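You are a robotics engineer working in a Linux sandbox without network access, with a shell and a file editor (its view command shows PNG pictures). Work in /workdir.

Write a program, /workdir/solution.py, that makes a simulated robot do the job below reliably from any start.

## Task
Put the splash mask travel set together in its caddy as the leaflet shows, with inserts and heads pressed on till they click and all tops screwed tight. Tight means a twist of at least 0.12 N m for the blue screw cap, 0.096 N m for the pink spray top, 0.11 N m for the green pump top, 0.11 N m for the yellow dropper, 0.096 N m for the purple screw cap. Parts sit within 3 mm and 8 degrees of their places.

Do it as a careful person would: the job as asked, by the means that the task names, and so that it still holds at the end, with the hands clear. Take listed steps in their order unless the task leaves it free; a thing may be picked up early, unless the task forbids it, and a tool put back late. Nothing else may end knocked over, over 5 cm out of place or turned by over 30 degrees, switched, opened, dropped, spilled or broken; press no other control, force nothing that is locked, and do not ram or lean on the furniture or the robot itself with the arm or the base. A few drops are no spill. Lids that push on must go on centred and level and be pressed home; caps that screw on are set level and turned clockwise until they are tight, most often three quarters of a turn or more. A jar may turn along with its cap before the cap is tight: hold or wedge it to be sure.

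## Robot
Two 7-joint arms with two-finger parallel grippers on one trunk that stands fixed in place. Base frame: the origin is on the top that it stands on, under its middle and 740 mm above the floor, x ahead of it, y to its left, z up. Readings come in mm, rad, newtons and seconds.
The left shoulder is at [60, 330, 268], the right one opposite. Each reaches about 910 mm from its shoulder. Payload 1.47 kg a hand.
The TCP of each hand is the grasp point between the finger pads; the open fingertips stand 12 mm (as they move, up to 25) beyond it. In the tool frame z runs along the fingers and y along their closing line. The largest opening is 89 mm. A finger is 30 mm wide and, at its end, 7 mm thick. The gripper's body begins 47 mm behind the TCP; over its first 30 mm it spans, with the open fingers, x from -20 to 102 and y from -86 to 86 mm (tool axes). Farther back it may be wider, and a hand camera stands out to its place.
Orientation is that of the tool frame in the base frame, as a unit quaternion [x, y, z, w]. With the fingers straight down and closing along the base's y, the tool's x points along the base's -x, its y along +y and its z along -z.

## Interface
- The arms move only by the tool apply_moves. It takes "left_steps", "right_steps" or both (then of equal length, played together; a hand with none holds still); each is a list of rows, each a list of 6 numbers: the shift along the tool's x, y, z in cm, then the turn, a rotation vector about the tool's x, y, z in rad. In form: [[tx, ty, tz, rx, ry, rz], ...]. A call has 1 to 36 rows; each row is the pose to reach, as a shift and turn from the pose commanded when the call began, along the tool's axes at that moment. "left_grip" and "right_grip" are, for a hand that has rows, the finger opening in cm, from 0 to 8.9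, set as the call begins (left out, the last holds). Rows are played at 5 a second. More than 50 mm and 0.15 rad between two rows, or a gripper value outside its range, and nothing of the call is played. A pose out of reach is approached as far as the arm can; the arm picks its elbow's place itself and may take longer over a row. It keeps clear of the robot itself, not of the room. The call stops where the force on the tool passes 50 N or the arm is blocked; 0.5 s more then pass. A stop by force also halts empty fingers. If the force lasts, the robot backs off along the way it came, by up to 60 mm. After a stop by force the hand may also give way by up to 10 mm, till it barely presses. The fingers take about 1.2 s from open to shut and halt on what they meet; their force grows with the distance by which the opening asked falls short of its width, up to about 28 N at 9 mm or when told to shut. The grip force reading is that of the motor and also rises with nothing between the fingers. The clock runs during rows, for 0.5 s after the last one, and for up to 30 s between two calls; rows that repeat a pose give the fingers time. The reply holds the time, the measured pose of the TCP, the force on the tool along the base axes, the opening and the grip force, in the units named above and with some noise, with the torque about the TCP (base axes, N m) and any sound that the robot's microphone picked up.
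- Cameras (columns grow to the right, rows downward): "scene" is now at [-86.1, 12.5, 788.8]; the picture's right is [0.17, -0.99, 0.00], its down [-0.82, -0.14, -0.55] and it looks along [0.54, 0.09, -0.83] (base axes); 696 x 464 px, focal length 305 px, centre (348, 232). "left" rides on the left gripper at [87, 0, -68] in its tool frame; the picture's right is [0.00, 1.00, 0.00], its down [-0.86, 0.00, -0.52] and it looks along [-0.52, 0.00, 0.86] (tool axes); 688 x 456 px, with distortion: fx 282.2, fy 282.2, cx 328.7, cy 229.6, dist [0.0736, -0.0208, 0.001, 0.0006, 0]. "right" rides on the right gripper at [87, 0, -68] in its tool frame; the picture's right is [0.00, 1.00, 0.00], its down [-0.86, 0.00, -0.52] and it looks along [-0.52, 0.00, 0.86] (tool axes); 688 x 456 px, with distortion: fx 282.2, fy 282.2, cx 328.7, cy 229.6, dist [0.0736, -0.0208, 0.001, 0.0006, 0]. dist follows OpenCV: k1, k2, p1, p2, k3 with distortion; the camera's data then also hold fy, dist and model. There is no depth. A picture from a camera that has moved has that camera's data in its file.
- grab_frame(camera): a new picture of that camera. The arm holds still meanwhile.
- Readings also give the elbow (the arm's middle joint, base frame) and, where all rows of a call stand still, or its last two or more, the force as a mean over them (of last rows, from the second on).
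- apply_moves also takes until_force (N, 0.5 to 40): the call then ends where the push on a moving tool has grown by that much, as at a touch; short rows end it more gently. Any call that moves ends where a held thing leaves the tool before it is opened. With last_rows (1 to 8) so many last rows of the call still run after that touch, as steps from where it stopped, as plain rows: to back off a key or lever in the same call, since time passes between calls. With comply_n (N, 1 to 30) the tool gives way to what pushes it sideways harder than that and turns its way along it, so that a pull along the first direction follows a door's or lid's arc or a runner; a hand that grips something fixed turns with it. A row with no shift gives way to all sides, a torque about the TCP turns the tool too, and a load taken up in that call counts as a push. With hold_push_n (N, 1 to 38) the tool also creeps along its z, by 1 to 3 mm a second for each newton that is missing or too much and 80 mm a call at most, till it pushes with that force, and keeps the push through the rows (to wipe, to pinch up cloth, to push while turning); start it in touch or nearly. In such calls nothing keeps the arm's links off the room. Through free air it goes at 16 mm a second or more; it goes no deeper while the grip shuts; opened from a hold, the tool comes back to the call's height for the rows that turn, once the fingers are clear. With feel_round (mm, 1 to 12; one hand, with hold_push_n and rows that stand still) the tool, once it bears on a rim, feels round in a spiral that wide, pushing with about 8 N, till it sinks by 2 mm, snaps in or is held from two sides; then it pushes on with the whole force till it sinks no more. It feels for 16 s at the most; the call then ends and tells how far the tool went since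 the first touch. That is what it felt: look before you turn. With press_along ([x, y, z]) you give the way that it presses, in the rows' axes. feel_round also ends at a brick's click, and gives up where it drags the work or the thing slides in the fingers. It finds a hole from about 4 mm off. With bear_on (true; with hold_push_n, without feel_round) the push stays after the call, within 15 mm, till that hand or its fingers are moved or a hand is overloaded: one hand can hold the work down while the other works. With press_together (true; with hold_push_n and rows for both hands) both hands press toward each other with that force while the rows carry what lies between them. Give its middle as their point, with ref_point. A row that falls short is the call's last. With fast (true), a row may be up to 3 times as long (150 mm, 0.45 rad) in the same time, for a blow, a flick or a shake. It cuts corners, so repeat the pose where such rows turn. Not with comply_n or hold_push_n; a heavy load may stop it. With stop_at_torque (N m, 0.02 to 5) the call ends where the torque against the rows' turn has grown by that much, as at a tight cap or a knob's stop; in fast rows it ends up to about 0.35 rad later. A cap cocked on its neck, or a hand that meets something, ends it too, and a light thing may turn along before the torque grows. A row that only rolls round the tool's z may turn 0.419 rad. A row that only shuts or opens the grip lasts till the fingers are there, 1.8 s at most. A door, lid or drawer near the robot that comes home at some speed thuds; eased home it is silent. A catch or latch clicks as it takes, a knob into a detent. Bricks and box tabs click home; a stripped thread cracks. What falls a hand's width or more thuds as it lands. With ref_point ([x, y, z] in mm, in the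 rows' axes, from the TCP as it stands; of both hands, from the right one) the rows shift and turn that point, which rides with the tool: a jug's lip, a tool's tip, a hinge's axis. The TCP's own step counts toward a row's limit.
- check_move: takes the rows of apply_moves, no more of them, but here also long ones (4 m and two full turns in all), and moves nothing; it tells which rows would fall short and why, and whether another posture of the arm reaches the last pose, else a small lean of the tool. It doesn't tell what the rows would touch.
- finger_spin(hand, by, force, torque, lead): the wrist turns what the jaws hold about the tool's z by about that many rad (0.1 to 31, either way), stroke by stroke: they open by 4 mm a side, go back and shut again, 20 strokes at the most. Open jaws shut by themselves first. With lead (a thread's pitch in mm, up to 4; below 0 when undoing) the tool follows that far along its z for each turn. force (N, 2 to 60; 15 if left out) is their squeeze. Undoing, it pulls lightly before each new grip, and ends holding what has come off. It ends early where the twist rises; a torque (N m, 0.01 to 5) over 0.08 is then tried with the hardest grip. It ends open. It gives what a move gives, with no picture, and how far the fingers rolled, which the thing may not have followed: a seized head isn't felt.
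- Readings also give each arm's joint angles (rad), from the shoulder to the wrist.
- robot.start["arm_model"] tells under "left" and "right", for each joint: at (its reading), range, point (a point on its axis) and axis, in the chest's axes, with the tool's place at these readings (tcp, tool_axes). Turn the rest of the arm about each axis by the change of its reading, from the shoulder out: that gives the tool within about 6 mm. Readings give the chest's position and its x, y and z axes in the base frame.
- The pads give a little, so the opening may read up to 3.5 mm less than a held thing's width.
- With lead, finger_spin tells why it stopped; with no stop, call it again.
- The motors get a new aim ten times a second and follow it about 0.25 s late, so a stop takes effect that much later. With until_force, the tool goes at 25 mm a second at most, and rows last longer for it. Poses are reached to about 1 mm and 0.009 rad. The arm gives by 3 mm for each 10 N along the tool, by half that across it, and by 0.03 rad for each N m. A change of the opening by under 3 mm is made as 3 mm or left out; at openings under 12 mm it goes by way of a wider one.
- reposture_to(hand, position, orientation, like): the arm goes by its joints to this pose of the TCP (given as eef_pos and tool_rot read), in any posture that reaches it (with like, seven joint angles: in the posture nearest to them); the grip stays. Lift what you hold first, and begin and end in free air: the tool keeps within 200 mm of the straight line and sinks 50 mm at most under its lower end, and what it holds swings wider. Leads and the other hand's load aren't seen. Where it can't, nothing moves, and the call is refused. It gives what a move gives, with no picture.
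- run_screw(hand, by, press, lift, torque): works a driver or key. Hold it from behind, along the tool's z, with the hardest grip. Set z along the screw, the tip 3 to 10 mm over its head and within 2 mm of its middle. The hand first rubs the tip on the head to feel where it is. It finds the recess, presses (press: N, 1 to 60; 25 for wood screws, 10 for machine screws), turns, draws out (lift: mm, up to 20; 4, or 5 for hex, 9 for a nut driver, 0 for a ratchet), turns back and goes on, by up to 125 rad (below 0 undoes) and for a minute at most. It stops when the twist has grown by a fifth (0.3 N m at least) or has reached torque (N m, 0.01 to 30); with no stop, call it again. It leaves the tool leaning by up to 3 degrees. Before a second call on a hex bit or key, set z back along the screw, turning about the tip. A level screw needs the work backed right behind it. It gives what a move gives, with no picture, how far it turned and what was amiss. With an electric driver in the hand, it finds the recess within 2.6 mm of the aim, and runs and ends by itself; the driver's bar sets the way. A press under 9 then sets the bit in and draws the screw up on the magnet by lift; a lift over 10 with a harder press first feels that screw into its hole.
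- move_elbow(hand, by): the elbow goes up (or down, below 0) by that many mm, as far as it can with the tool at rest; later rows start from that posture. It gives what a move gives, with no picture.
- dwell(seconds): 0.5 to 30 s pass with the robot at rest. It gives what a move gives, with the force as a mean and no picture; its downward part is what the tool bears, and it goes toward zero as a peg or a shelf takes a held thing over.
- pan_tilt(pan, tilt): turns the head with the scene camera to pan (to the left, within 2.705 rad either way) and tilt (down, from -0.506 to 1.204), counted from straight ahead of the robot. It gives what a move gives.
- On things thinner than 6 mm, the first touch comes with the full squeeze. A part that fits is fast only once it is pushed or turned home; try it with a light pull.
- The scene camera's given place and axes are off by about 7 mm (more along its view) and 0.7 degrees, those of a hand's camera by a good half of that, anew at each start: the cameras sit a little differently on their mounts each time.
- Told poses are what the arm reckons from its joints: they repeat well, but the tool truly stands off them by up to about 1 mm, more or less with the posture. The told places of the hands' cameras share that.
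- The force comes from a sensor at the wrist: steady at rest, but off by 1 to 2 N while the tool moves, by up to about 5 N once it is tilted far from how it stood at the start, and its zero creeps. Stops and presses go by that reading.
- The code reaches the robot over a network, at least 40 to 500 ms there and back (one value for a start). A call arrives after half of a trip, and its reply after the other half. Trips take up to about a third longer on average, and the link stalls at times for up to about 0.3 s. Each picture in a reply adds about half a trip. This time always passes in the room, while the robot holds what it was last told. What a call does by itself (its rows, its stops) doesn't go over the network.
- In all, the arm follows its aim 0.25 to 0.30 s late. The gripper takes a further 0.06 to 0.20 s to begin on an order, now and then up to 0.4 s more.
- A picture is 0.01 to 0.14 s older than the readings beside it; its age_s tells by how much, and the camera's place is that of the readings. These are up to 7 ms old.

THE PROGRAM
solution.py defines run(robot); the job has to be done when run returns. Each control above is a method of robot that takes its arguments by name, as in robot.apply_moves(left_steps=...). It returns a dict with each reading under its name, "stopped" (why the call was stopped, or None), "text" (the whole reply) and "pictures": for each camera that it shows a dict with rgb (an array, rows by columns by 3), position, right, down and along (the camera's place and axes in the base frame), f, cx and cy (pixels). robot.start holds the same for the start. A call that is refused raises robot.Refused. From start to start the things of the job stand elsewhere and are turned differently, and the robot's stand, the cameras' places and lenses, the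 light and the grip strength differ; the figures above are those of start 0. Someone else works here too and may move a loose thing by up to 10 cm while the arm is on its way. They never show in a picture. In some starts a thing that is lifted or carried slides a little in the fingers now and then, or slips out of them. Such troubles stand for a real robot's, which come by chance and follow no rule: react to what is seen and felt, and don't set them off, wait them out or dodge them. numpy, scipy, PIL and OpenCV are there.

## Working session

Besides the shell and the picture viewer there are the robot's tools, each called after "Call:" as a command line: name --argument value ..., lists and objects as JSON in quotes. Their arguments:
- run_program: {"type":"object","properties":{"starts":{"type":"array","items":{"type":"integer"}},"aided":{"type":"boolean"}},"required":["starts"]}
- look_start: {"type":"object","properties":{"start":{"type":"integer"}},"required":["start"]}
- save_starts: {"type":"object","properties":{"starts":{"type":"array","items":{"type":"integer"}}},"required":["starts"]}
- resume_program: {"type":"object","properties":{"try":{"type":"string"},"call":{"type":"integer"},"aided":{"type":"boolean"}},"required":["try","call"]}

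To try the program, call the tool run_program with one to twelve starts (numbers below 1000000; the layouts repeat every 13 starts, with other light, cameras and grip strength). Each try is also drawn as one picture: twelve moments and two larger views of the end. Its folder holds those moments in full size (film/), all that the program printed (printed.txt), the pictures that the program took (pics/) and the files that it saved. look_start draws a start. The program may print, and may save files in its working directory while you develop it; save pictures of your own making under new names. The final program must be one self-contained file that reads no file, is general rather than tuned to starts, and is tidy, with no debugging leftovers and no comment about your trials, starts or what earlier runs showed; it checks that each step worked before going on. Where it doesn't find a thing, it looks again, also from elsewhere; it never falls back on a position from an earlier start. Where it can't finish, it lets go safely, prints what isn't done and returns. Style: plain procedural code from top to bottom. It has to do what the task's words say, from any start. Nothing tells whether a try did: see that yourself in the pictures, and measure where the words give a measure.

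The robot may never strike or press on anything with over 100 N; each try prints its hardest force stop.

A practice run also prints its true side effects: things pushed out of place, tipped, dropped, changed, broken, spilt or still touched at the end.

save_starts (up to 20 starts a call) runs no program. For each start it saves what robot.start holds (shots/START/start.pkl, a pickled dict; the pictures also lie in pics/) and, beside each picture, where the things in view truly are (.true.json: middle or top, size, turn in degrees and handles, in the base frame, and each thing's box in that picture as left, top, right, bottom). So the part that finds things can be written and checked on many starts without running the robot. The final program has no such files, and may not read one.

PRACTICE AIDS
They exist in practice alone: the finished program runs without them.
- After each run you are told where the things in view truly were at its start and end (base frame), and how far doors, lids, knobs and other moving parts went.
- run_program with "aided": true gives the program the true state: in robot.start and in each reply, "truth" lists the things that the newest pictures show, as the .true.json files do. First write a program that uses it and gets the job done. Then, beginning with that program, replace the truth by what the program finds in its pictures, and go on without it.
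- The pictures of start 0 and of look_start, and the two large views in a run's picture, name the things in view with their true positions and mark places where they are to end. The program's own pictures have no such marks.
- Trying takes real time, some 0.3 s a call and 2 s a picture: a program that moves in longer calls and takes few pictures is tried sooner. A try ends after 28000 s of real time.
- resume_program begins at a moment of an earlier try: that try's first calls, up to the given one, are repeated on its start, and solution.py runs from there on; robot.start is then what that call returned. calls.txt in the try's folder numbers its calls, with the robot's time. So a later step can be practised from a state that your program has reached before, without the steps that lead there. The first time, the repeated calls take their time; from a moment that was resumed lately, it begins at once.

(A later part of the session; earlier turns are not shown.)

```bash
cd /workdir; sed -n 1,420p solution.py
```

```text
"""Assemble the splash mask travel set in its caddy, in the order of the leaflet.

Lengths are in mm, angles in degrees, forces in N, unless a name says otherwise.
"""
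from collections import namedtuple

import cv2
import numpy as np
from scipy.optimize import least_squares
from scipy.spatial.transform import Rotation

X, Y, Z = np.eye(3)

# ---------------------------------------------------------------- the product

MAT_TOP, CADDY_TOP, RACK_TOP = 8.0, 40.0, 64.0
CADDY_HALF, CADDY_CORNER, POCKET_HALF = (62.0, 108.0), 11.0, 17.5
# Places in the caddy's own frame, from the leaflet's plan.
POCKETS = {'blue': (-31, -75), 'pink': (-31, -13), 'green': (-31, 49),
           'yellow': (31, -75), 'purple': (31, -13)}
FUNNEL_HOLE, SPATULA_SLOT = (31, 49), (0, 91)
MAT_REACH = (150.0, 430.0)  # how far the mat and its verge reach from the caddy's middle, in x and y
MAT_COLOUR = np.array([0.955, 1.0, 1.055])
# Middle hue, half of the range, width of its soft edge and least saturation, in white light.
COLOURS = {'blue': (205, 25, 15, 0.25), 'purple': (275, 38, 15, 0.15), 'pink': (348, 19, 10, 0.16),
           'yellow': (50, 11.5, 5, 0.26), 'green': (125, 52, 15, 0.15), 'copper': (11, 13, 5, 0.15)}


def rounded_box(half_x, half_y, corner, step=3.0):
    """Points round a rounded rectangle and their outward normals, as complex numbers."""
    points, normals = [], []
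    for quarter, (a, b) in enumerate([(half_x, half_y), (half_y, half_x)] * 2):
        side = np.arange(corner - b, b - corner, step)
        arc = np.exp(1j * np.linspace(0, np.pi / 2, 8, endpoint=False))
        points.append(np.r_[a + 1j * side, a - corner + 1j * (b - corner) + corner * arc] * 1j ** quarter)
        normals.append(np.r_[np.ones(len(side)), arc] * 1j ** quarter)
    return np.concatenate(points), np.concatenate(normals)


def prism(half_x, half_y, corner, bottom, top, fillet=0.0):
    """Surface points of an upright convex piece whose edges are rounded off."""
    rim, normals = rounded_box(half_x, half_y, corner, step=15)
    rings = [(rim - normals * fillet * inset, z) for inset, rise in ((1, 0), (0.3, 0.3), (0, 1))
             for z in (bottom + fillet * rise, top - fillet * rise)]
    return np.vstack([np.c_[ring.real, ring.imag, np.full(len(ring), z)] for ring, z in rings])


def cylinder(diameter, bottom, top, fillet=0.0):
    return prism(diameter / 2, diameter / 2, diameter / 2, bottom, top, fillet)


def bottle(colour, height, neck):
    return dict(colour=colour, width=34, turns=4, rest=MAT_TOP, hang=0, grip=height - 36, hold=height - 40,
                body=[prism(17, 17, 3, 0, height - 14, 3), cylinder(neck, height - 14, height, 0.6)],
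                other=[], sunk=[], marks=[], how='stand', spot=POCKETS[colour], mouth=CADDY_TOP, seat=16)


def insert(colour, width, plug, neck_top, other=()):
    return dict(colour=colour, width=width, turns=0, rest=RACK_TOP, hang=8, grip=1.5, hold=-1.5,
                body=[cylinder(width, 0, 8, 0.8)], other=list(other), sunk=[cylinder(plug, -8, 0, 0.5)],
                marks=list(other), how='press', spot=POCKETS[colour], mouth=neck_top, seat=neck_top)


def tube_top(colour, width, height, grip, tube, hang, other, **goal):
    return dict(colour=colour, width=width, turns=0, rest=RACK_TOP, hang=hang, grip=grip, hold=-3,
                body=[cylinder(width, 0, height, 0.8)], other=other, sunk=[],
                marks=other + [cylinder(tube, -hang, 0)], how='screw', spot=POCKETS[colour], **goal)


def cap(colour, width, height, grip, **goal):
    return dict(colour=colour, width=width, turns=0, rest=MAT_TOP, hang=0, grip=grip, hold=grip - 2.5,
                body=[cylinder(width, 0, height, 0.8)], other=[], sunk=[], marks=[],
                bore=width - 6.6, spot=POCKETS[colour], **goal)


# The pump head is gripped from its back to its nozzle's tip, so that it cannot roll between the fingers.
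# Its origin is midway between the two, this far off its axis; the nozzle lies along its y.
HEAD_AXIS = np.array([0.0, -6.75, 0.0])
NOZZLE = cylinder(6, 7, 22.5)[:, [0, 2, 1]] + [0, 0, 12.3]

# The parts in the leaflet's order. A part's origin is the middle of the face that it rests on.
#   body, other  its pieces that have its colour, and the remaining ones, as they show when it is laid out
#   sunk         pieces of its colour that the rack hides
#   marks, bore  what tells its two ends apart: the edges of these pieces, or a hole this wide in its lower end
#   turns        in how many ways it looks the same about its axis (0: it is round)
#   rest, seat   the origin's height as the part is laid out, and once it is fitted
#   hang, grip   how far it reaches below the origin; how far above it the fingertips take it
#   hold         up to what height a hand may hold it while the other hand takes it over
#   mouth        the height of what it goes into or over;  tight: the twist asked for, in N m
PARTS = {
    'green bottle': bottle('green', 86, 22),
    'pink bottle': bottle('pink', 86, 20),
    'blue bottle': bottle('blue', 92, 24),
    'purple bottle': bottle('purple', 66, 19),
    'yellow bottle': bottle('yellow', 66, 21),
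    'purple ball insert': insert('purple', 18, 12.4, 82, [cylinder(11.5, 8, 14, 3)]),
    'yellow wiper': insert('yellow', 20, 14.4, 82),
    'blue reducer': insert('blue', 23.2, 17.2, 108),
    'green pump top': tube_top('green', 30, 18, 3, 4, 48, [cylinder(15, 18, 25), cylinder(6, 25, 35)],
                               mouth=102, seat=89, tight=0.11),
    'pink spray top': tube_top('pink', 28, 18, 3, 3.2, 48, [cylinder(15, 18, 39)], mouth=102, seat=89, tight=0.096),
    'purple screw cap': cap('purple', 26.7, 33, 14, how='screw', mouth=96, seat=69, tight=0.096),
    'yellow dropper': tube_top('yellow', 28.8, 27, 10, 5.5, 36, [cylinder(14.5, 27, 54, 5)],
                               mouth=90, seat=69, tight=0.11),
    'blue screw cap': cap('blue', 32, 27, 11, how='screw', mouth=116, seat=95, tight=0.12),
    'white pump head': dict(colour='white', width=31.5, turns=1, rest=MAT_TOP, hang=0, grip=8, hold=5.5,
                            body=[cylinder(18, 0, 18, 0.4) + HEAD_AXIS, NOZZLE + HEAD_AXIS], other=[], sunk=[],
                            marks=[], bore=6.5, how='press', heading=-90,
                            spot=(POCKETS['green'][0] - HEAD_AXIS[1], POCKETS['green'][1]), mouth=124, seat=114),
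    'pink hood': cap('pink', 22.8, 26, 10, how='press', mouth=128, seat=107),
    'spatula': dict(colour='copper', width=4, turns=2, rest=44, hang=0, grip=60, hold=50,
                    body=[prism(6, 1.7, 1.2, 55, 80, 1.2)], other=[], sunk=[prism(6, 1.7, 1.2, 0, 55)], marks=[],
                    how='stand', spot=SPATULA_SLOT, mouth=CADDY_TOP, seat=20),
    'funnel': dict(colour='steel', width=38, turns=0, rest=44, hang=0, grip=39, hold=21,
                   body=[cylinder(37, 49.9, 50)], other=[], sunk=[],
                   marks=[np.vstack([cylinder(38, 40, 50), cylinder(8, 24, 25)]), cylinder(8, 0, 24)],
                   how='stand', spot=FUNNEL_HOLE, mouth=CADDY_TOP, seat=20),
}
# The spatula leans, so its slot in the rack tells where to take it.
RACK_SLOT = dict(colour='dark', turns=2, body=[prism(7.75, 3.75, 0.5, 19.9, 20)], other=[])


# ---------------------------------------------------------------- pictures

# Per hand: the camera's shift and turn on its mount, the tool's lean, and the colour of white.
MOUNT = {'left': np.zeros(8), 'right': np.zeros(8)}
WHITE = {'left': np.ones(3), 'right': np.ones(3)}
CASTS = np.array([[0.93, 1, 1.08], [1, 1, 1], [1.06, 1, 0.94]])  # how white may differ between shade and sunlight


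def turn(vector):
    return Rotation.from_rotvec(vector, degrees=True)


def fingertip(opening):
    """How far the fingertips stand beyond the TCP."""
    return np.sqrt(55.0 ** 2 - (opening / 2 - 9) ** 2) - 29.9


def make_view(picture, hand, tcp, tool, opening):
    return dict(hand=hand, rgb=picture['rgb'].astype(np.float32), tcp=tcp, tool=tool, opening=opening,
                eye=np.array(picture['position'], float), maps={}, known=[],
                axes=np.array([picture['right'], picture['down'], picture['along']], float),
                focal=np.array([picture['f'], picture['fy']]), dist=picture['dist'],
                centre=np.array([picture['cx'], picture['cy']]))


def project(view, points):
    """Pixel places of points given in the base frame."""
    mount = MOUNT[view['hand']]
    points = view['tcp'] + (points - view['tcp']) @ turn([mount[6], mount[7], 0]).as_matrix()
    seen = ((points - view['eye']) @ view['axes'].T - mount[:3]) @ turn(mount[3:6]).as_matrix()
    depth = np.maximum(seen[..., 2], 1.0)
    x, y = seen[..., 0] / depth, seen[..., 1] / depth
    k1, k2, p1, p2, k3 = view['dist']
    r2 = np.minimum(x * x + y * y, 3.0)
    gain = 1 + r2 * (k1 + r2 * (k2 + r2 * k3))
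    bent = np.stack([x * gain + 2 * p1 * x * y + p2 * (r2 + 2 * x * x),
                     y * gain + 2 * p2 * x * y + p1 * (r2 + 2 * y * y)], -1)
    return bent * view['focal'] + view['centre']


def sample(image, pixels):
    """Values of an image at a 2-D array of pixel places; NaN outside it."""
    pixels = np.clip(pixels, -9, 9999).astype(np.float32)
    return cv2.remap(image, pixels[..., 0], pixels[..., 1], cv2.INTER_LINEAR,
                     borderMode=cv2.BORDER_CONSTANT, borderValue=(np.nan,) * 3)


def masked(view):
    """The pixels that show the gripper's own fingers, or things known not to be the one sought."""
    mask = np.zeros(view['rgb'].shape[:2], np.uint8)
    for piece in view['known']:
        cv2.fillConvexPoly(mask, cv2.convexHull(project(view, piece).astype(np.int32)), 1)
    mask = cv2.dilate(mask, np.ones((5, 5)))
    gap, tip = view['opening'] / 2, fingertip(view['opening'])
    for side in (-1, 1):
        pad = [(gap - 0.5, tip + 1), (gap + 11, tip + 1), (gap - 0.5, tip - 70), (gap + 24, tip - 45)]
        linkage = [(gap + 8, tip - 42), (gap + 26, tip - 42), (gap, -50), (80, -50)]
        for piece in (pad, linkage):
            corners = [(x, side * y, z) for x in (-16, 16) for y, z in piece]
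            pixels = project(view, view['tcp'] + view['tool'].apply(corners))
            cv2.fillConvexPoly(mask, cv2.convexHull(pixels.astype(np.int32)), 1)
    return mask > 0


def colour_map(rgb, colour):
    """Per pixel, from 0 to 1, how much it looks like that colour; for steel, its brightness."""
    hue, saturation, value = cv2.split(cv2.cvtColor(rgb.astype(np.float32), cv2.COLOR_RGB2HSV))
    if colour in COLOURS:
        middle, half, soft, least = COLOURS[colour]
        hue += 25 * (saturation - 0.42)  # widens the gap between yellow and the rack's wood
        saturation *= 1 + np.clip((value - 225) / 50, 0, 0.5)  # glare washes a colour out
        return (np.clip(0.5 + (half - np.abs((hue - middle + 180) % 360 - 180)) / soft, 0, 1)
                * np.clip(0.5 + (saturation - least) / 0.12, 0, 1) * np.clip(value / 15 - 1, 0, 1))
    if colour == 'dark':
        return np.clip(3 * (1 - value / (cv2.blur(value, (61, 61)) + 1)), 0, 1)
    if colour == 'white':
        return np.clip(3.5 * (value / (cv2.blur(value, (101, 101)) + 1) - 1), 0, 1) * np.clip(3 - 10 * saturation, 0, 1)
    return value / np.percentile(value, 98)


def likeness(view, colour):
    """The view's map of a colour, with one channel for each cast of the light; NaN where it is masked."""
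    if colour not in view['maps']:
        rgb = cv2.GaussianBlur(view['rgb'], (0, 0), 0.6) / WHITE[view['hand']]
        view['maps'][colour] = np.dstack([colour_map(rgb / cast, colour) for cast in CASTS]).astype(np.float32)
        view['maps'][colour][masked(view)] = np.nan
    return view['maps'][colour]


def colour_at(view, colour, points):
    """How much the view shows that colour at a 2-D array of base-frame points."""
    return sample(likeness(view, colour), project(view, points)).mean(-1)


def find_edges(view, pixels, normals, reach, colour):
    """Along each normal, how far off the colour changes most from the inner to the outer one, and how much."""
    steps = np.arange(-reach - 1.5, reach + 1.6, 0.5)
    along = pixels[:, None] + normals[:, None] * steps[:, None]
    across = normals[:, None, ::-1] * [1, -1]
    profile = sum(sample(view['rgb'], along + across * side) for side in (-1, 0, 1)) / 3
    change = np.nan_to_num(profile[:, :-2] - profile[:, 2:])
    overall = np.ones((1, 1, 3)) if colour == 'white' else change.sum(1, keepdims=True)
    overall /= np.linalg.norm(overall, axis=2, keepdims=True) + 1e-9
    fall = np.linalg.norm(change, axis=2) if colour == 'steel' else (change * overall).sum(2)
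    near = fall[:, 2:-2].argmax(1)[:, None] + np.arange(5)
    weights = np.maximum(np.take_along_axis(fall, near, 1), 0) ** 2 + 1e-9
    clear = np.isfinite(sample(likeness(view, 'steel'), along)).all((1, 2))
    return (weights * steps[1:-1][near]).sum(1) / weights.sum(1), np.where(clear, fall.max(1), np.nan)


def steep(view, points):
    """Whether the camera looks down on those points steeply enough to tell much about them."""
    ray = view['eye'] - points
    return np.hypot(ray[..., 0], ray[..., 1]) < 1.3 * ray[..., 2]


def floor_grid(xs, ys, z):
    return np.stack([*np.meshgrid(xs, ys, indexing='ij'), np.full((len(xs), len(ys)), z)], -1)


# ---------------------------------------------------------------- finding the caddy

TABLE_X, TABLE_Y = (200.0, 720.0), (-560.0, 560.0)
LEAFLET_FOOT = 270.0  # the leaflet leans back from this x toward the robot


def on_caddy(caddy, places, z):
    """Base-frame points of places (complex numbers) on a caddy at (x, y, yaw)."""
    flat = caddy[0] + 1j * caddy[1] + np.asarray(places) * np.exp(1j * np.radians(caddy[2]))
    return np.stack([flat.real, flat.imag, np.full(flat.shape, z)], -1)


def find_caddy(views):
    """Match the caddy's top, with its pockets, to the views laid flat. Gives (x, y, yaw) and a score."""
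    xs, ys = np.arange(*TABLE_X, 3.0), np.arange(*TABLE_Y, 3.0)
    layers = np.array([colour_at(view, 'steel', floor_grid(xs, ys, CADDY_TOP)) for view in views])
    flat = (np.nansum(layers, 0) + 0.05) / (np.isfinite(layers).sum(0) + 0.1)
    span = np.arange(-45, 46) * 3.0
    best = (None, -1.0)
    for yaw in range(0, 360, 3):
        place = (span[:, None] + 1j * span) * np.exp(-1j * np.radians(yaw))
        beyond = np.maximum(np.abs(place.real) - CADDY_HALF[0], np.abs(place.imag) - CADDY_HALF[1])
        top = beyond < 0
        for x, y in POCKETS.values():
            top &= np.maximum(np.abs(place.real - x), np.abs(place.imag - y)) > POCKET_HALF + 1
        scores = cv2.matchTemplate(flat.astype(np.float32), top.astype(np.float32), cv2.TM_CCOEFF_NORMED,
                                   mask=(beyond < 12).astype(np.float32))
        scores = np.nan_to_num(scores, nan=0, posinf=0, neginf=0)
        i, j = np.unravel_index(scores.argmax(), scores.shape)
        if scores[i, j] > best[1]:
            best = (np.array([xs[i + 45], ys[j + 45], yaw]), scores[i, j])
    return best


def fit_caddy(views, caddy):
    """Fit the caddy's outline, and with it the camera's mount, to one hand's views.

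    Gives the caddy's (x, y, yaw) and the share of the edge points in view that fit.
    """
    rim, outward = rounded_box(*CADDY_HALF, CADDY_CORNER)
    # The state: the caddy's x, y and yaw, the growth of its outline, and the mount.
    first, spread = np.r_[caddy, np.zeros(9)], np.array([50, 50, 2, 0.3, 10, 10, 10, 2, 2, 2, 1, 1])

    def outline(state, grow=0.0):
        MOUNT[views[0]['hand']] = state[4:]
        return on_caddy(state, rim + outward * (state[3] + grow), CADDY_TOP)

    def misfit(state):
        points = outline(state)
        return np.concatenate([((project(view, points[use]) - found) * normals).sum(1)
                               for view, use, found, normals in edges] + [(state - first) / spread])

    state = first
    for reach in (18, 10, 5, 3, 2):
        points, edges, in_view = outline(state), [], 0
        for view in views:
            pixels = project(view, points)
            normals = (np.roll(pixels, -1, 0) - np.roll(pixels, 1, 0))[:, ::-1] * [1, -1]
            normals *= np.sign(((project(view, outline(state, 1.0)) - pixels) * normals).sum(1))[:, None]
            normals /= np.linalg.norm(normals, axis=1)[:, None] + 1e-9
            offsets, fall = find_edges(view, pixels, normals, reach, 'white')
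            wall_hidden = ((view['eye'] - points) * (outline(state, 1.0) - points)).sum(1) < 0
            use = wall_hidden & (fall > 10)
            in_view += (wall_hidden & np.isfinite(fall)).sum()
            edges.append((view, use, (pixels + normals * offsets[:, None])[use], normals[use]))
        state = least_squares(misfit, state, loss='cauchy', f_scale=reach / 8).x
    return state[:3], (np.abs(misfit(state)[:-len(state)]) < 0.6).sum() / max(in_view, 60)


def measure_white(views, caddy):
    """Take the camera's colour cast from the grey mat round the caddy, which no light burns out."""
    rim, outward = rounded_box(*CADDY_HALF, CADDY_CORNER)
    places = on_caddy(caddy, rim + outward * np.array([[25], [35], [45]]), MAT_TOP)
    white = np.nanmedian(np.concatenate([sample(view['rgb'], project(view, places)) for view in views]), (0, 1))
    white /= MAT_COLOUR
    WHITE[views[0]['hand']] = white / white.mean()


# ---------------------------------------------------------------- finding the parts

def silhouette(view, part, place, attitude):
    """Points on the visible outline of a part's coloured pieces, and their outward pixel normals."""
    hulls = []
    for piece in part['body'] + part['other']:
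        corners = place + attitude.apply(piece)
        pixels = project(view, corners)
        order = cv2.convexHull(pixels.astype(np.float32), returnPoints=False)[:, 0]
        order = np.r_[order, order[0]]
        sides = np.diff(pixels[order], axis=0)
        lengths = np.linalg.norm(sides, axis=1) + 1e-9
        hulls.append((corners[order], pixels[order[:-1]], sides[:, ::-1] * [1, -1] / lengths[:, None], lengths))
    points, normals = [], []
    for index, (corners, _, outward, lengths) in enumerate(hulls[:len(part['body'])]):
        ends = np.r_[0, np.cumsum(lengths)]
        marks = np.linspace(0, ends[-1], int(np.clip(ends[-1] / 2.5, 24, 90)), endpoint=False)
        spots = np.stack([np.interp(marks, ends, column) for column in corners.T], -1)
        pixels, free = project(view, spots), np.ones(len(marks), bool)
        for other, (_, starts, other_outward, _) in enumerate(hulls):
            if other != index:
                free &= ((pixels[:, None] - starts) * other_outward).sum(2).max(1) > 1.5
        points.append(spots[free])
        normals.append(outward[np.searchsorted(ends, marks, 'right') - 1][free])
    return np.concatenate(points), np.concatenate(normals)


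def match(views, part, place, attitude, shifts=np.zeros((1, 3)), leeway=1.5, in_all=False):
    """How well the part's outline suits the views at each shift from that place: from 0 to 1.

    With in_all, every view is expected to show the part, so that a hidden outline counts against the pose.
    """
    total, count = np.zeros(len(shifts)), np.zeros(len(shifts))
    for view in views:
        points, normals = silhouette(view, part, place, attitude)
        if len(points) and (steep(view, place) or len(views) == 1):
            image, pixels = likeness(view, part['colour']), project(view, points + shifts[:, None])
            if part['colour'] == 'steel':
                across, along = (np.abs(sample(image, pixels - way) - sample(image, pixels + way))
                                 for way in (normals, normals[:, ::-1] * [1, -1]))
                contrast = (across - along) / (across + along + 0.03)
            else:
                contrast = sample(image, pixels - leeway * normals) - sample(image, pixels + leeway * normals)
            total += np.nansum(contrast, 1).max(-1) / len(points)
            count += np.isfinite(contrast).mean((1, 2))
    return total / np.maximum(count, 0.75 * len(views) if in_all else 0.6 * min(len(views), 2))


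def best_match(views, part, place, attitudes, span):
    """The best score, place and attitude within span of a place."""
    steps = np.arange(-span, span + 0.1, 1.5)
    shifts = floor_grid(steps, steps, 0.0).reshape(-1, 3)
    scores = np.array([match(views, part, place, attitude, shifts) for attitude in attitudes])
    which, where = np.unravel_index(scores.argmax(), scores.shape)
    return scores[which, where], place + shifts[where], attitudes[which]


def refine(views, part, place, attitude, spread, axes=Rotation.identity()):
    """Fit the part's outline to the edges in the views.

    spread tells how far it may be expected to shift along and turn about the given axes.
    """
    def posed(state):
        return place + axes.apply(state[:3]), turn(axes.apply(state[3:6])) * attitude

    def misfit(free):
        at, turned = posed(free * spread)
        return np.concatenate([((project(view, at + turned.apply(spots)) - found) * normals).sum(1) + free[6]
                               for view, spots, found, normals in edges] + [free])

    spread, free = np.r_[spread, 1.0], np.zeros(7)
    for reach in (4, 2, 1.5):
        (at, turned), edges = posed(free * spread), []
        for view in views:
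            points, normals = silhouette(view, part, at, turned)
            if len(points):
                pixels, steel = project(view, points), part['colour'] == 'steel'
                offsets, fall = find_edges(view, pixels, normals, reach, part['colour'])
                found = pixels + normals * offsets[:, None]
                inner, outer = sample(likeness(view, part['colour']), found + np.multiply.outer([-2, 2], normals))
                use = (fall > 4) & (steel | ((inner - outer).max(-1) > 0.25))
                edges.append((view, turned.inv().apply(points - at)[use], found[use], normals[use]))
        free = least_squares(misfit, free, loss='cauchy', f_scale=reach / 4).x
    return posed(free * spread)


def upright_attitudes(part):
    return [turn(Z * yaw) for yaw in (range(0, 360 // part['turns'], 15) if part['turns'] else [0])]


def ring_evidence(flat, radius):
    """Per cell of a flat picture, how well its edges follow a circle round that cell."""
    slope_x, slope_y = np.gradient(cv2.GaussianBlur(flat, (0, 0), 0.7))
    slope = np.nan_to_num(slope_x + 1j * slope_y)
    heading = slope ** 2 / (np.abs(slope) ** 2 + 0.02 ** 2)
    span = np.arange(-int(radius) - 3, int(radius) + 4)
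    offset = span[:, None] + 1j * span
    ring = np.exp(-(np.abs(offset) - radius) ** 2) * np.exp(2j * np.angle(offset))
    evidence = cv2.filter2D(heading.real, -1, ring.real) + cv2.filter2D(heading.imag, -1, ring.imag)
    return np.where(np.isfinite(flat), evidence / np.abs(ring).sum(), np.nan)
```

```bash
cd /workdir; sed -n 420,850p solution.py
```

```text
    return np.where(np.isfinite(flat), evidence / np.abs(ring).sum(), np.nan)


def candidates(views, part, heights):
    """Places over the table where the views agree on the part's colour (or, for steel, its rim), the best first."""
    step, grids, maps = 1.5, [], []
    for z in heights:
        grid = floor_grid(np.arange(LEAFLET_FOOT, TABLE_X[1], step), np.arange(*TABLE_Y, step), z)
        layers = [np.where(steep(view, grid), colour_at(view, part['colour'], grid), np.nan) for view in views]
        if part['colour'] == 'steel':
            layers = [ring_evidence(layer, part['width'] / 2 / step) for layer in layers]
        agreed = np.nansum(layers, 0) / np.maximum(np.isfinite(layers).sum(0), min(len(views), 2))
        if part['colour'] != 'steel':
            size = (np.ptp(part['body'][0][:, 1]) / 4 + 1) / step
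            agreed = cv2.GaussianBlur(agreed, (0, 0), size) - cv2.GaussianBlur(agreed, (0, 0), 2.5 * size)
        grids.append(grid)
        maps.append(agreed)
    maps = np.array(maps)
    peaks = (maps == cv2.dilate(maps.max(0), np.ones((11, 11)))) & (maps > 0.03)
    return np.array(grids)[peaks][np.argsort(-maps[peaks])]


def search(views, part, caddy):
    """The best score, place and attitude of a part that stands as laid out, anywhere outside the caddy."""
    top = part['rest'] + part['body'][0][:, 2].max() - (0 if part['colour'] == 'steel' else 3)
    spots = [spot for spot in candidates(views, part, [top])
             if spot[0] > LEAFLET_FOOT + top / 3 and not over_caddy(caddy, spot)]
    found = [best_match(views, part, np.r_[spot[:2], part['rest']], upright_attitudes(part), 15) for spot in spots[:8]]
    return max(found, key=lambda result: result[0], default=(0.0, None, None))


def over_caddy(caddy, point):
    inside = turn(-Z * caddy[2]).apply([point[0] - caddy[0], point[1] - caddy[1], 0])
    return abs(inside[0]) < CADDY_HALF[0] and abs(inside[1]) < CADDY_HALF[1]


# ---------------------------------------------------------------- finding a part that has fallen

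def cube(half, step):
    steps = np.arange(-half, half + 0.1, step)
    return np.stack(np.meshgrid(steps, steps, steps), -1).reshape(-1, 3)


def whole(part):
    """The part as it shows when nothing hides it."""
    return dict(part, body=part['body'] + part['sunk'])


def patch_middle(views, part, spot):
    """The middle of the space round a spot where the views agree on the part's colour."""
    reach = np.linalg.norm(np.ptp(np.vstack(part['body']), axis=0)) / 2 + 6
    offsets = cube(reach, reach / 12)
    offsets = offsets[np.linalg.norm(offsets, axis=1) < reach]
    for _ in range(0 if part['colour'] == 'steel' else 4):
        seen = np.array([colour_at(view, part['colour'], (spot + offsets)[None])[0] for view in views])
        weights = (np.nansum(seen, 0) / np.maximum(np.isfinite(seen).sum(0), len(views) - 1)) ** 6 + 1e-9
        spot = spot + np.average(offsets, 0, weights)
    return spot


def right_way_round(views, part, place, attitude):
    """Evidence that the part's ends are as this pose has them, and not swapped."""
    if part['marks']:
        return 0.5 * match(views, dict(colour='steel', body=part['marks'], other=[]), place, attitude)[0]
    low, high = part['body'][0].min(0), part['body'][0].max(0)
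    circle, votes = np.exp(2j * np.pi * np.arange(16) / 16), [0.0]
    for z, outward in ((low[2], -1), (high[2], 1)) if 'bore' in part else ():
        rings = complex(*(low + high)[:2] / 2) + np.outer([part['bore'], part['bore'] + high[0] - low[0]], circle) / 4
        points = place + attitude.apply(np.c_[rings.real.ravel(), rings.imag.ravel(), np.full(32, z)])
        for view in views:
            ray = view['eye'] - points[0]
            if outward * attitude.apply(Z) @ ray > 0.3 * np.linalg.norm(ray):
                hole, rim = np.median(sample(view['rgb'], project(view, points.reshape(2, 16, 3))).max(2), 1)
                votes.append(-outward * np.clip(0.8 - hole / (rim + 1), -0.2, 0.2))
    return np.nanmean(votes)


def fit_any_way(views, part, spot):
    """The best score, place and attitude of a part near a spot, whichever way it lies."""
    shape, shifts, found = whole(part), cube(9, 3), []
    points = np.vstack(shape['body'])
    middle, spot = (points.min(0) + points.max(0)) / 2, patch_middle(views, shape, spot)
    along = np.outer([0, 15, 30] if part['turns'] == 4 else [0], Z)  # a bottle's label hides its upper half
    rolls = {1: range(0, 360, 45), 2: (0, 90)}.get(part['turns'], [0])
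    for tilt in np.linspace(0, 180, 9):
        tries = [(spot + attitude.apply(offset - middle), attitude) for offset in along for roll in rolls
                 for attitude in [Rotation.from_euler('ZYZ', [heading, tilt, roll], degrees=True)
                                  for heading in range(0, 360, 15)]]
        scores = np.array([match(views, shape, place, attitude, shifts, 3.0, True) for place, attitude in tries])
        for which in np.argsort(-scores.max(1))[[0, 2]]:
            place, guess = tries[which]
            centre = place + guess.apply(middle) + shifts[scores[which].argmax()]
            for attitude in (guess, guess * turn(Y * 180)):
                place = centre - attitude.apply(middle)
                for _ in range(3):
                    place, attitude = refine(views, shape, place, attitude, [5, 5, 5, 10, 10, 10])
                score = match(views, shape, place, attitude, in_all=True)[0]
                hint = right_way_round(views, part, place, attitude)
                found.append((score + hint + 0.02 * attitude.apply(Z)[2], score, place, attitude))
    return max(found, key=lambda result: result[0])[1:]


# ---------------------------------------------------------------- moving the arms

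SIDE, OTHER = {'left': 1, 'right': -1}, {'left': 'right', 'right': 'left'}
SHOULDER_X, SHOULDER_Y, CAMERA_AHEAD = 60.0, 330.0, 87.0
# The upper arm keeps off the leaflet and the wall behind the robot with these angles of the first two joints (rad).
SHOULDER_TURN, LEAST_TURN, MOST_SWING = 0.8, 0.55, 0.7
GIVE, BOW = 0.55, 0.18  # mm for each N of a downward push: how far the arm yields upward, and away from its shoulder
STILL = [0.0] * 6
LINK = {}  # the robot, its latest readings and what it has heard
AIM = {}   # per hand: the pose last commanded, from which the rows of a move count


def call(control, **arguments):
    reply = getattr(LINK['robot'], control)(**arguments)
    if 'left_eef_pos' in reply:
        LINK['readings'] = reply
        LINK['clicked'] |= 'snap' in reply['text']
    return reply


def read(hand, what):
    return np.array(LINK['readings'][f'{hand}_{what}'], float)


def pose(hand):
    return read(hand, 'eef_pos'), Rotation.from_quat(read(hand, 'tool_rot'))


def push_of(hand):
    return -read(hand, 'force') @ pose(hand)[1].apply(Z)


def look(hand):
    picture = call('grab_frame', camera=hand)['pictures'][hand]
    return make_view(picture, hand, *pose(hand), float(read(hand, 'opening')))


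def down(yaw):
    """Fingers straight down; at yaw 0 the camera is on the robot's side, at 180 on the far side."""
    return turn(Z * yaw) * turn(Y * 180)


def yaw_of(attitude):
    x, y, _ = attitude.apply(X)
    return np.degrees(np.arctan2(y, x))


def wrap(angle, period=360):
    return (angle + period / 2) % period - period / 2


def bearing(hand, position):
    """The inward turn of the arm about its shoulder, in rad."""
    return np.arctan2(SHOULDER_Y - SIDE[hand] * position[1], position[0] - SHOULDER_X)


def wrist_angle(hand, position, tool):
    return wrap(bearing(hand, position) + SIDE[hand] * np.radians(yaw_of(tool)), 2 * np.pi)


def pose_at(hand, angles):
    """The TCP's pose at these joint angles."""
    model = LINK['robot'].start['arm_model'][hand]
    tcp, tool = np.array(model['tcp']), Rotation.from_matrix(np.transpose(model['tool_axes']))
    for angle, at, point, axis in list(zip(angles, model['at'], model['point'], model['axis']))[::-1]:
        joint = Rotation.from_rotvec(np.multiply(axis, angle - at))
        tcp, tool = point + joint.apply(tcp - point), joint * tool
    return tcp + LINK['readings']['chest position'], tool


def posture(hand, position, tool):
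    """Joint angles that reach a pose with the upper arm clear; None if there are none."""
    def misfit(angles):
        tcp, attitude = pose_at(hand, angles)
        return np.r_[tcp - position, 200 * (attitude * tool.inv()).as_rotvec(), 10 * (angles[0] - shoulder), angles[1]]

    shoulder = max(SHOULDER_TURN, bearing(hand, position) + 0.4)
    low, high = np.transpose(LINK['robot'].start['arm_model'][hand]['range']) + [[0.1], [-0.1]]
    low[0], high[0], high[1], low[5] = LEAST_TURN, np.pi / 2, MOST_SWING, 0.0
    for roll in (wrist_angle(hand, position, tool), 0.0, -2.2, 2.2):
        guess = np.clip([shoulder, -0.3, bearing(hand, position) - shoulder, 2.2, 0, 1.2, roll], low + 0.1, high - 0.1)
        fit = least_squares(misfit, guess, bounds=(low, high), max_nfev=30)
        if np.linalg.norm(fit.fun[:6]) < 2:
            return fit.x
    return None


def play(hand, rows, opening=None, **options):
    """Play rows on one hand and keep track of its commanded pose."""
    if opening is not None:
        options[f'{hand}_grip'] = min(opening, 89.0) / 10
    rows = np.array(rows, float)
    reply = call('apply_moves', **{f'{hand}_steps': rows.tolist()}, **options)
    position, tool = AIM[hand]
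    position, tool = position + tool.apply(10 * rows[-1, :3]), tool * Rotation.from_rotvec(rows[-1, 3:])
    if reply['stopped'] or 'hold_push_n' in options:
        give = 0.0 if reply['stopped'] else GIVE * push_of(hand)
        position += tool.apply(Z) * ((pose(hand)[0] - position) @ tool.apply(Z) + give)
    AIM[hand] = pose(hand) if 'measured one' in (reply['stopped'] or '') else (position, tool)
    return reply


def set_opening(hand, opening):
    play(hand, [STILL], opening)


def move(hand, position, tool=None, step=40.0, **options):
    """Go to a pose on a straight line."""
    here, now = AIM[hand]
    shift = now.inv().apply(np.asarray(position, float) - here)
    twist = np.zeros(3) if tool is None else (now.inv() * tool).as_rotvec()
    count = int(np.clip(np.ceil(max(np.linalg.norm(shift) / step, np.linalg.norm(twist) / 0.13)), 1, 36))
    return play(hand, np.outer(np.arange(1, count + 1) / count, np.r_[shift / 10, twist]), **options)


def advance(hand, position, gently=False):
    """Go along the fingers to a position, or until something is touched twice over. Gives the way that is left."""
    step, touch = (1.5, 6) if gently else (5, 8)
    for _ in range(2):
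        if not move(hand, position, step=step, until_force=touch)['stopped']:
            break
    return (position - pose(hand)[0]) @ AIM[hand][1].apply(Z)


def back_off(hand, distance):
    position, tool = AIM[hand]
    move(hand, position - tool.apply(Z) * distance)


def above(position, tool, height):
    """The point at that height from which the fingers point at a position."""
    return position + tool.apply(Z) * (height - position[2]) / tool.apply(Z)[2]


def rise(hand, height):
    here, _ = AIM[hand]
    if here[2] < height - 1:
        move(hand, [here[0], here[1], height])


def swing(hand, position, tool, angles, splits=2):
    """Go to a pose by the joints; in two halves, if the robot finds no way. Tells whether the hand got there."""
    try:
        stopped = call('reposture_to', hand=hand, position=position.tolist(), orientation=tool.as_quat().tolist(),
                       like=angles.tolist())['stopped']
    except LINK['robot'].Refused:
        halfway = (read(hand, 'joint angles') + angles) / 2
        middle, turned = pose_at(hand, halfway)
        return (splits > 0 and swing(hand, np.r_[middle[:2], max(middle[2], 280)], turned, halfway, splits - 1)
                and swing(hand, position, tool, angles, splits - 1))
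    AIM[hand] = pose(hand) if stopped else (position, tool)
    return not stopped


def travel(hand, position, tool):
    """Go to a pose through free air. Tells whether the hand got there."""
    angles = posture(hand, position, tool)
    rise(hand, min(position[2], 240.0))
    return angles is not None and swing(hand, np.array(position, float), tool, angles)


def carry(hand, position, tool):
    """Take a held part across on a straight line, and only then turn the hand. Tells whether it got there."""
    if move(hand, position)['stopped']:
        return False
    if (tool * AIM[hand][1].inv()).magnitude() < 0.3:
        return not move(hand, position, tool)['stopped']
    return travel(hand, position, tool)


def park(hand):
    spot = np.array([400.0, SIDE[hand] * 400.0, 280.0])
    if np.linalg.norm(AIM[hand][0] - spot) > 10:
        travel(hand, spot, down(180))


def unload(hand):
    """Take back the give of the arm, so that it does not spring forward once the fingers open."""
    if push_of(hand) > 3:
        back_off(hand, 0.9 * GIVE * push_of(hand))


def press(hand, push):
    """Push straight down with that force, then ease off."""
    position, tool = AIM[hand]
    inward = [SHOULDER_X, SIDE[hand] * SHOULDER_Y, position[2]] - position
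    shift = tool.inv().apply(inward) * BOW * push / np.linalg.norm(inward)
    play(hand, np.outer([0.4, 0.8, 1, 1, 1, 1], np.r_[shift / 10, 0, 0, 0]), hold_push_n=push)
    move(hand, np.r_[position[:2], pose(hand)[0][2]], step=4)


# ---------------------------------------------------------------- what is where

CADDY = {}     # per hand: the caddy's (x, y, yaw) as that arm reckons it
WHERE = {}     # per part: its place and attitude as last known
FIXTURES = []  # points on the upper edges of the caddy and the rack
LEAFLET = np.array([(LEAFLET_FOOT - 0.62 * z, y, z) for y in range(-300, 300, 10) for z in range(0, 270, 10)])
# The least scores at which a part counts as seen: beyond doubt, anywhere at all, and where it was before.
SURE, FOUND, STILL_THERE = 0.55, 0.33, 0.24


def survey(reach):
    """Pictures of the whole work area from both hands, that far ahead of the robot."""
    views = []
    for hand in SIDE:
        for y in (110.0, 270.0, 400.0):
            travel(hand, [reach, SIDE[hand] * y, 280.0], down(180))
            views.append(look(hand))
        park(hand)
    return views


def calibrate(hand, caddy, views):
    """Circle the caddy with one hand, to learn its camera's mount and the caddy's exact place."""
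    views = [view for view in views if view['hand'] == hand and steep(view, np.r_[caddy[:2], CADDY_TOP])]
    for height in (180.0, 210.0):
        for yaw, back in ((180, 20), (270, 70), (90, 0), (SIDE[hand] * 10, 45)):
            tool = down(yaw)
            travel(hand, np.r_[caddy[:2], height] - tool.apply([back, 0, 0]), tool)
            views.append(look(hand))
        CADDY[hand], agreement = fit_caddy(views, caddy)
        if agreement > 0.75:
            measure_white(views, CADDY[hand])
            break
    park(hand)
    return agreement > 0.75


def find_everything():
    """Find the caddy and the parts. Tells whether the caddy was found."""
    views = []
    for hand in SIDE:
        set_opening(hand, 89)
        park(hand)
    for reach in (440.0, 540.0, 360.0):
        views += survey(reach)
        caddy, score = find_caddy(views)
        if score > 0.55 and all(calibrate(hand, caddy, views) for hand in SIDE):
            break
    else:
        return False
    caddy = CADDY['left']
    pockets = [complex(*pocket) + rounded_box(POCKET_HALF, POCKET_HALF, 1)[0] for pocket in POCKETS.values()]
    FIXTURES.append(on_caddy(caddy, np.concatenate([rounded_box(*CADDY_HALF, CADDY_CORNER)[0]] + pockets), CADDY_TOP))
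    for view in views:
        view['maps'].clear()
    for name, part in PARTS.items():
        score, place, attitude = search(views, part, caddy)
        if score > FOUND:
            WHERE[name] = place, attitude
            if part['rest'] > MAT_TOP:
                FIXTURES.append(on_caddy([*place[:2], caddy[2]], rounded_box(31, 31, 3)[0], RACK_TOP))
    return True


def nearer_hand(place):
    return 'left' if place[1] > CADDY['left'][1] else 'right'


def surface(part):
    return np.vstack(part['body'] + part['other'] + part['sunk'] + part['marks'])


def obstacles(name=None):
    """Surface points of everything on the mat but that part."""
    return np.vstack([place + attitude.apply(surface(PARTS[other]))
                      for other, (place, attitude) in WHERE.items() if other != name] + FIXTURES)


def tcp_over(part):
    """How far the TCP is above the origin of a part that it holds by the top."""
    return Z * (part['grip'] + fingertip(part['width']))


def safe_height(name=None):
    """A TCP height at which the hand, with that part in it, clears everything."""
    below = tcp_over(PARTS[name])[2] + PARTS[name]['hang'] if name else 25.0
    return obstacles(name)[:, 2].max() + 18 + below


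def tilt_of(attitude):
    return np.degrees(np.arccos(np.clip(attitude.apply(Z)[2], -1, 1)))


def off_mat(spot):
    return bool((np.abs(spot[:2] - CADDY['left'][:2]) > MAT_REACH).any())


def look_round(hand, spot):
    """Views of a spot from four sides, as far as the hand gets there."""
    views = []
    for side in (-135, -45, 45, 135):
        tool = down(180 + side - SIDE[hand] * np.degrees(bearing(hand, spot)))
        position = np.r_[spot[:2], max(safe_height(), 165.0)] + tool.apply(40 * X)
        if travel(hand, np.maximum(position, [LEAFLET_FOOT + 40, -np.inf, 0]), tool):
            views.append(look(hand))
    return views


def look_again(name, reaches):
    """Search everywhere for a part that has been moved or has fallen. Tells whether it was found."""
    part = PARTS[name]
    known = [place + attitude.apply(piece) for other, (place, attitude) in WHERE.items()
             for piece in PARTS[other]['body'] + PARTS[other]['other']]
    for hand in SIDE:
        park(hand)
        set_opening(hand, 89)
    views = [dict(view, known=known) for reach in reaches for view in survey(reach)]
    spots = sorted(candidates(views, part, np.arange(MAT_TOP + 6, 125, 8))[:16], key=off_mat)[:4]
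    score, place, attitude = search(views, part, CADDY['left'])
    found = [(min(score, 0.9 * SURE), place, attitude)]  # holds unless a closer look shows something better
    if score > FOUND:
        spots.insert(0, place + attitude.apply(part['body'][0].mean(0)))
    while spots and found[-1][0] < SURE:
        spot = spots.pop(0)
        hand = nearer_hand(spot)
        park(OTHER[hand])
        views = [dict(view, known=known) for view in look_round(hand, spot)]
        if len(views) > 1:
            found.append(fit_any_way(views, part, spot))
    score, place, attitude = max(found, key=lambda result: result[0])
    if score > FOUND:
        levels = np.r_[part['rest'], part['seat'], part['hang'] + np.array([MAT_TOP, CADDY_TOP, RACK_TOP])]
        level = levels[np.abs(levels - place[2]).argmin()]
        standing = tilt_of(attitude) < 8 and abs(level - place[2]) < 5
        WHERE[name] = (np.r_[place[:2], level], turn(Z * yaw_of(attitude))) if standing else (place, attitude)
    return score > FOUND
```

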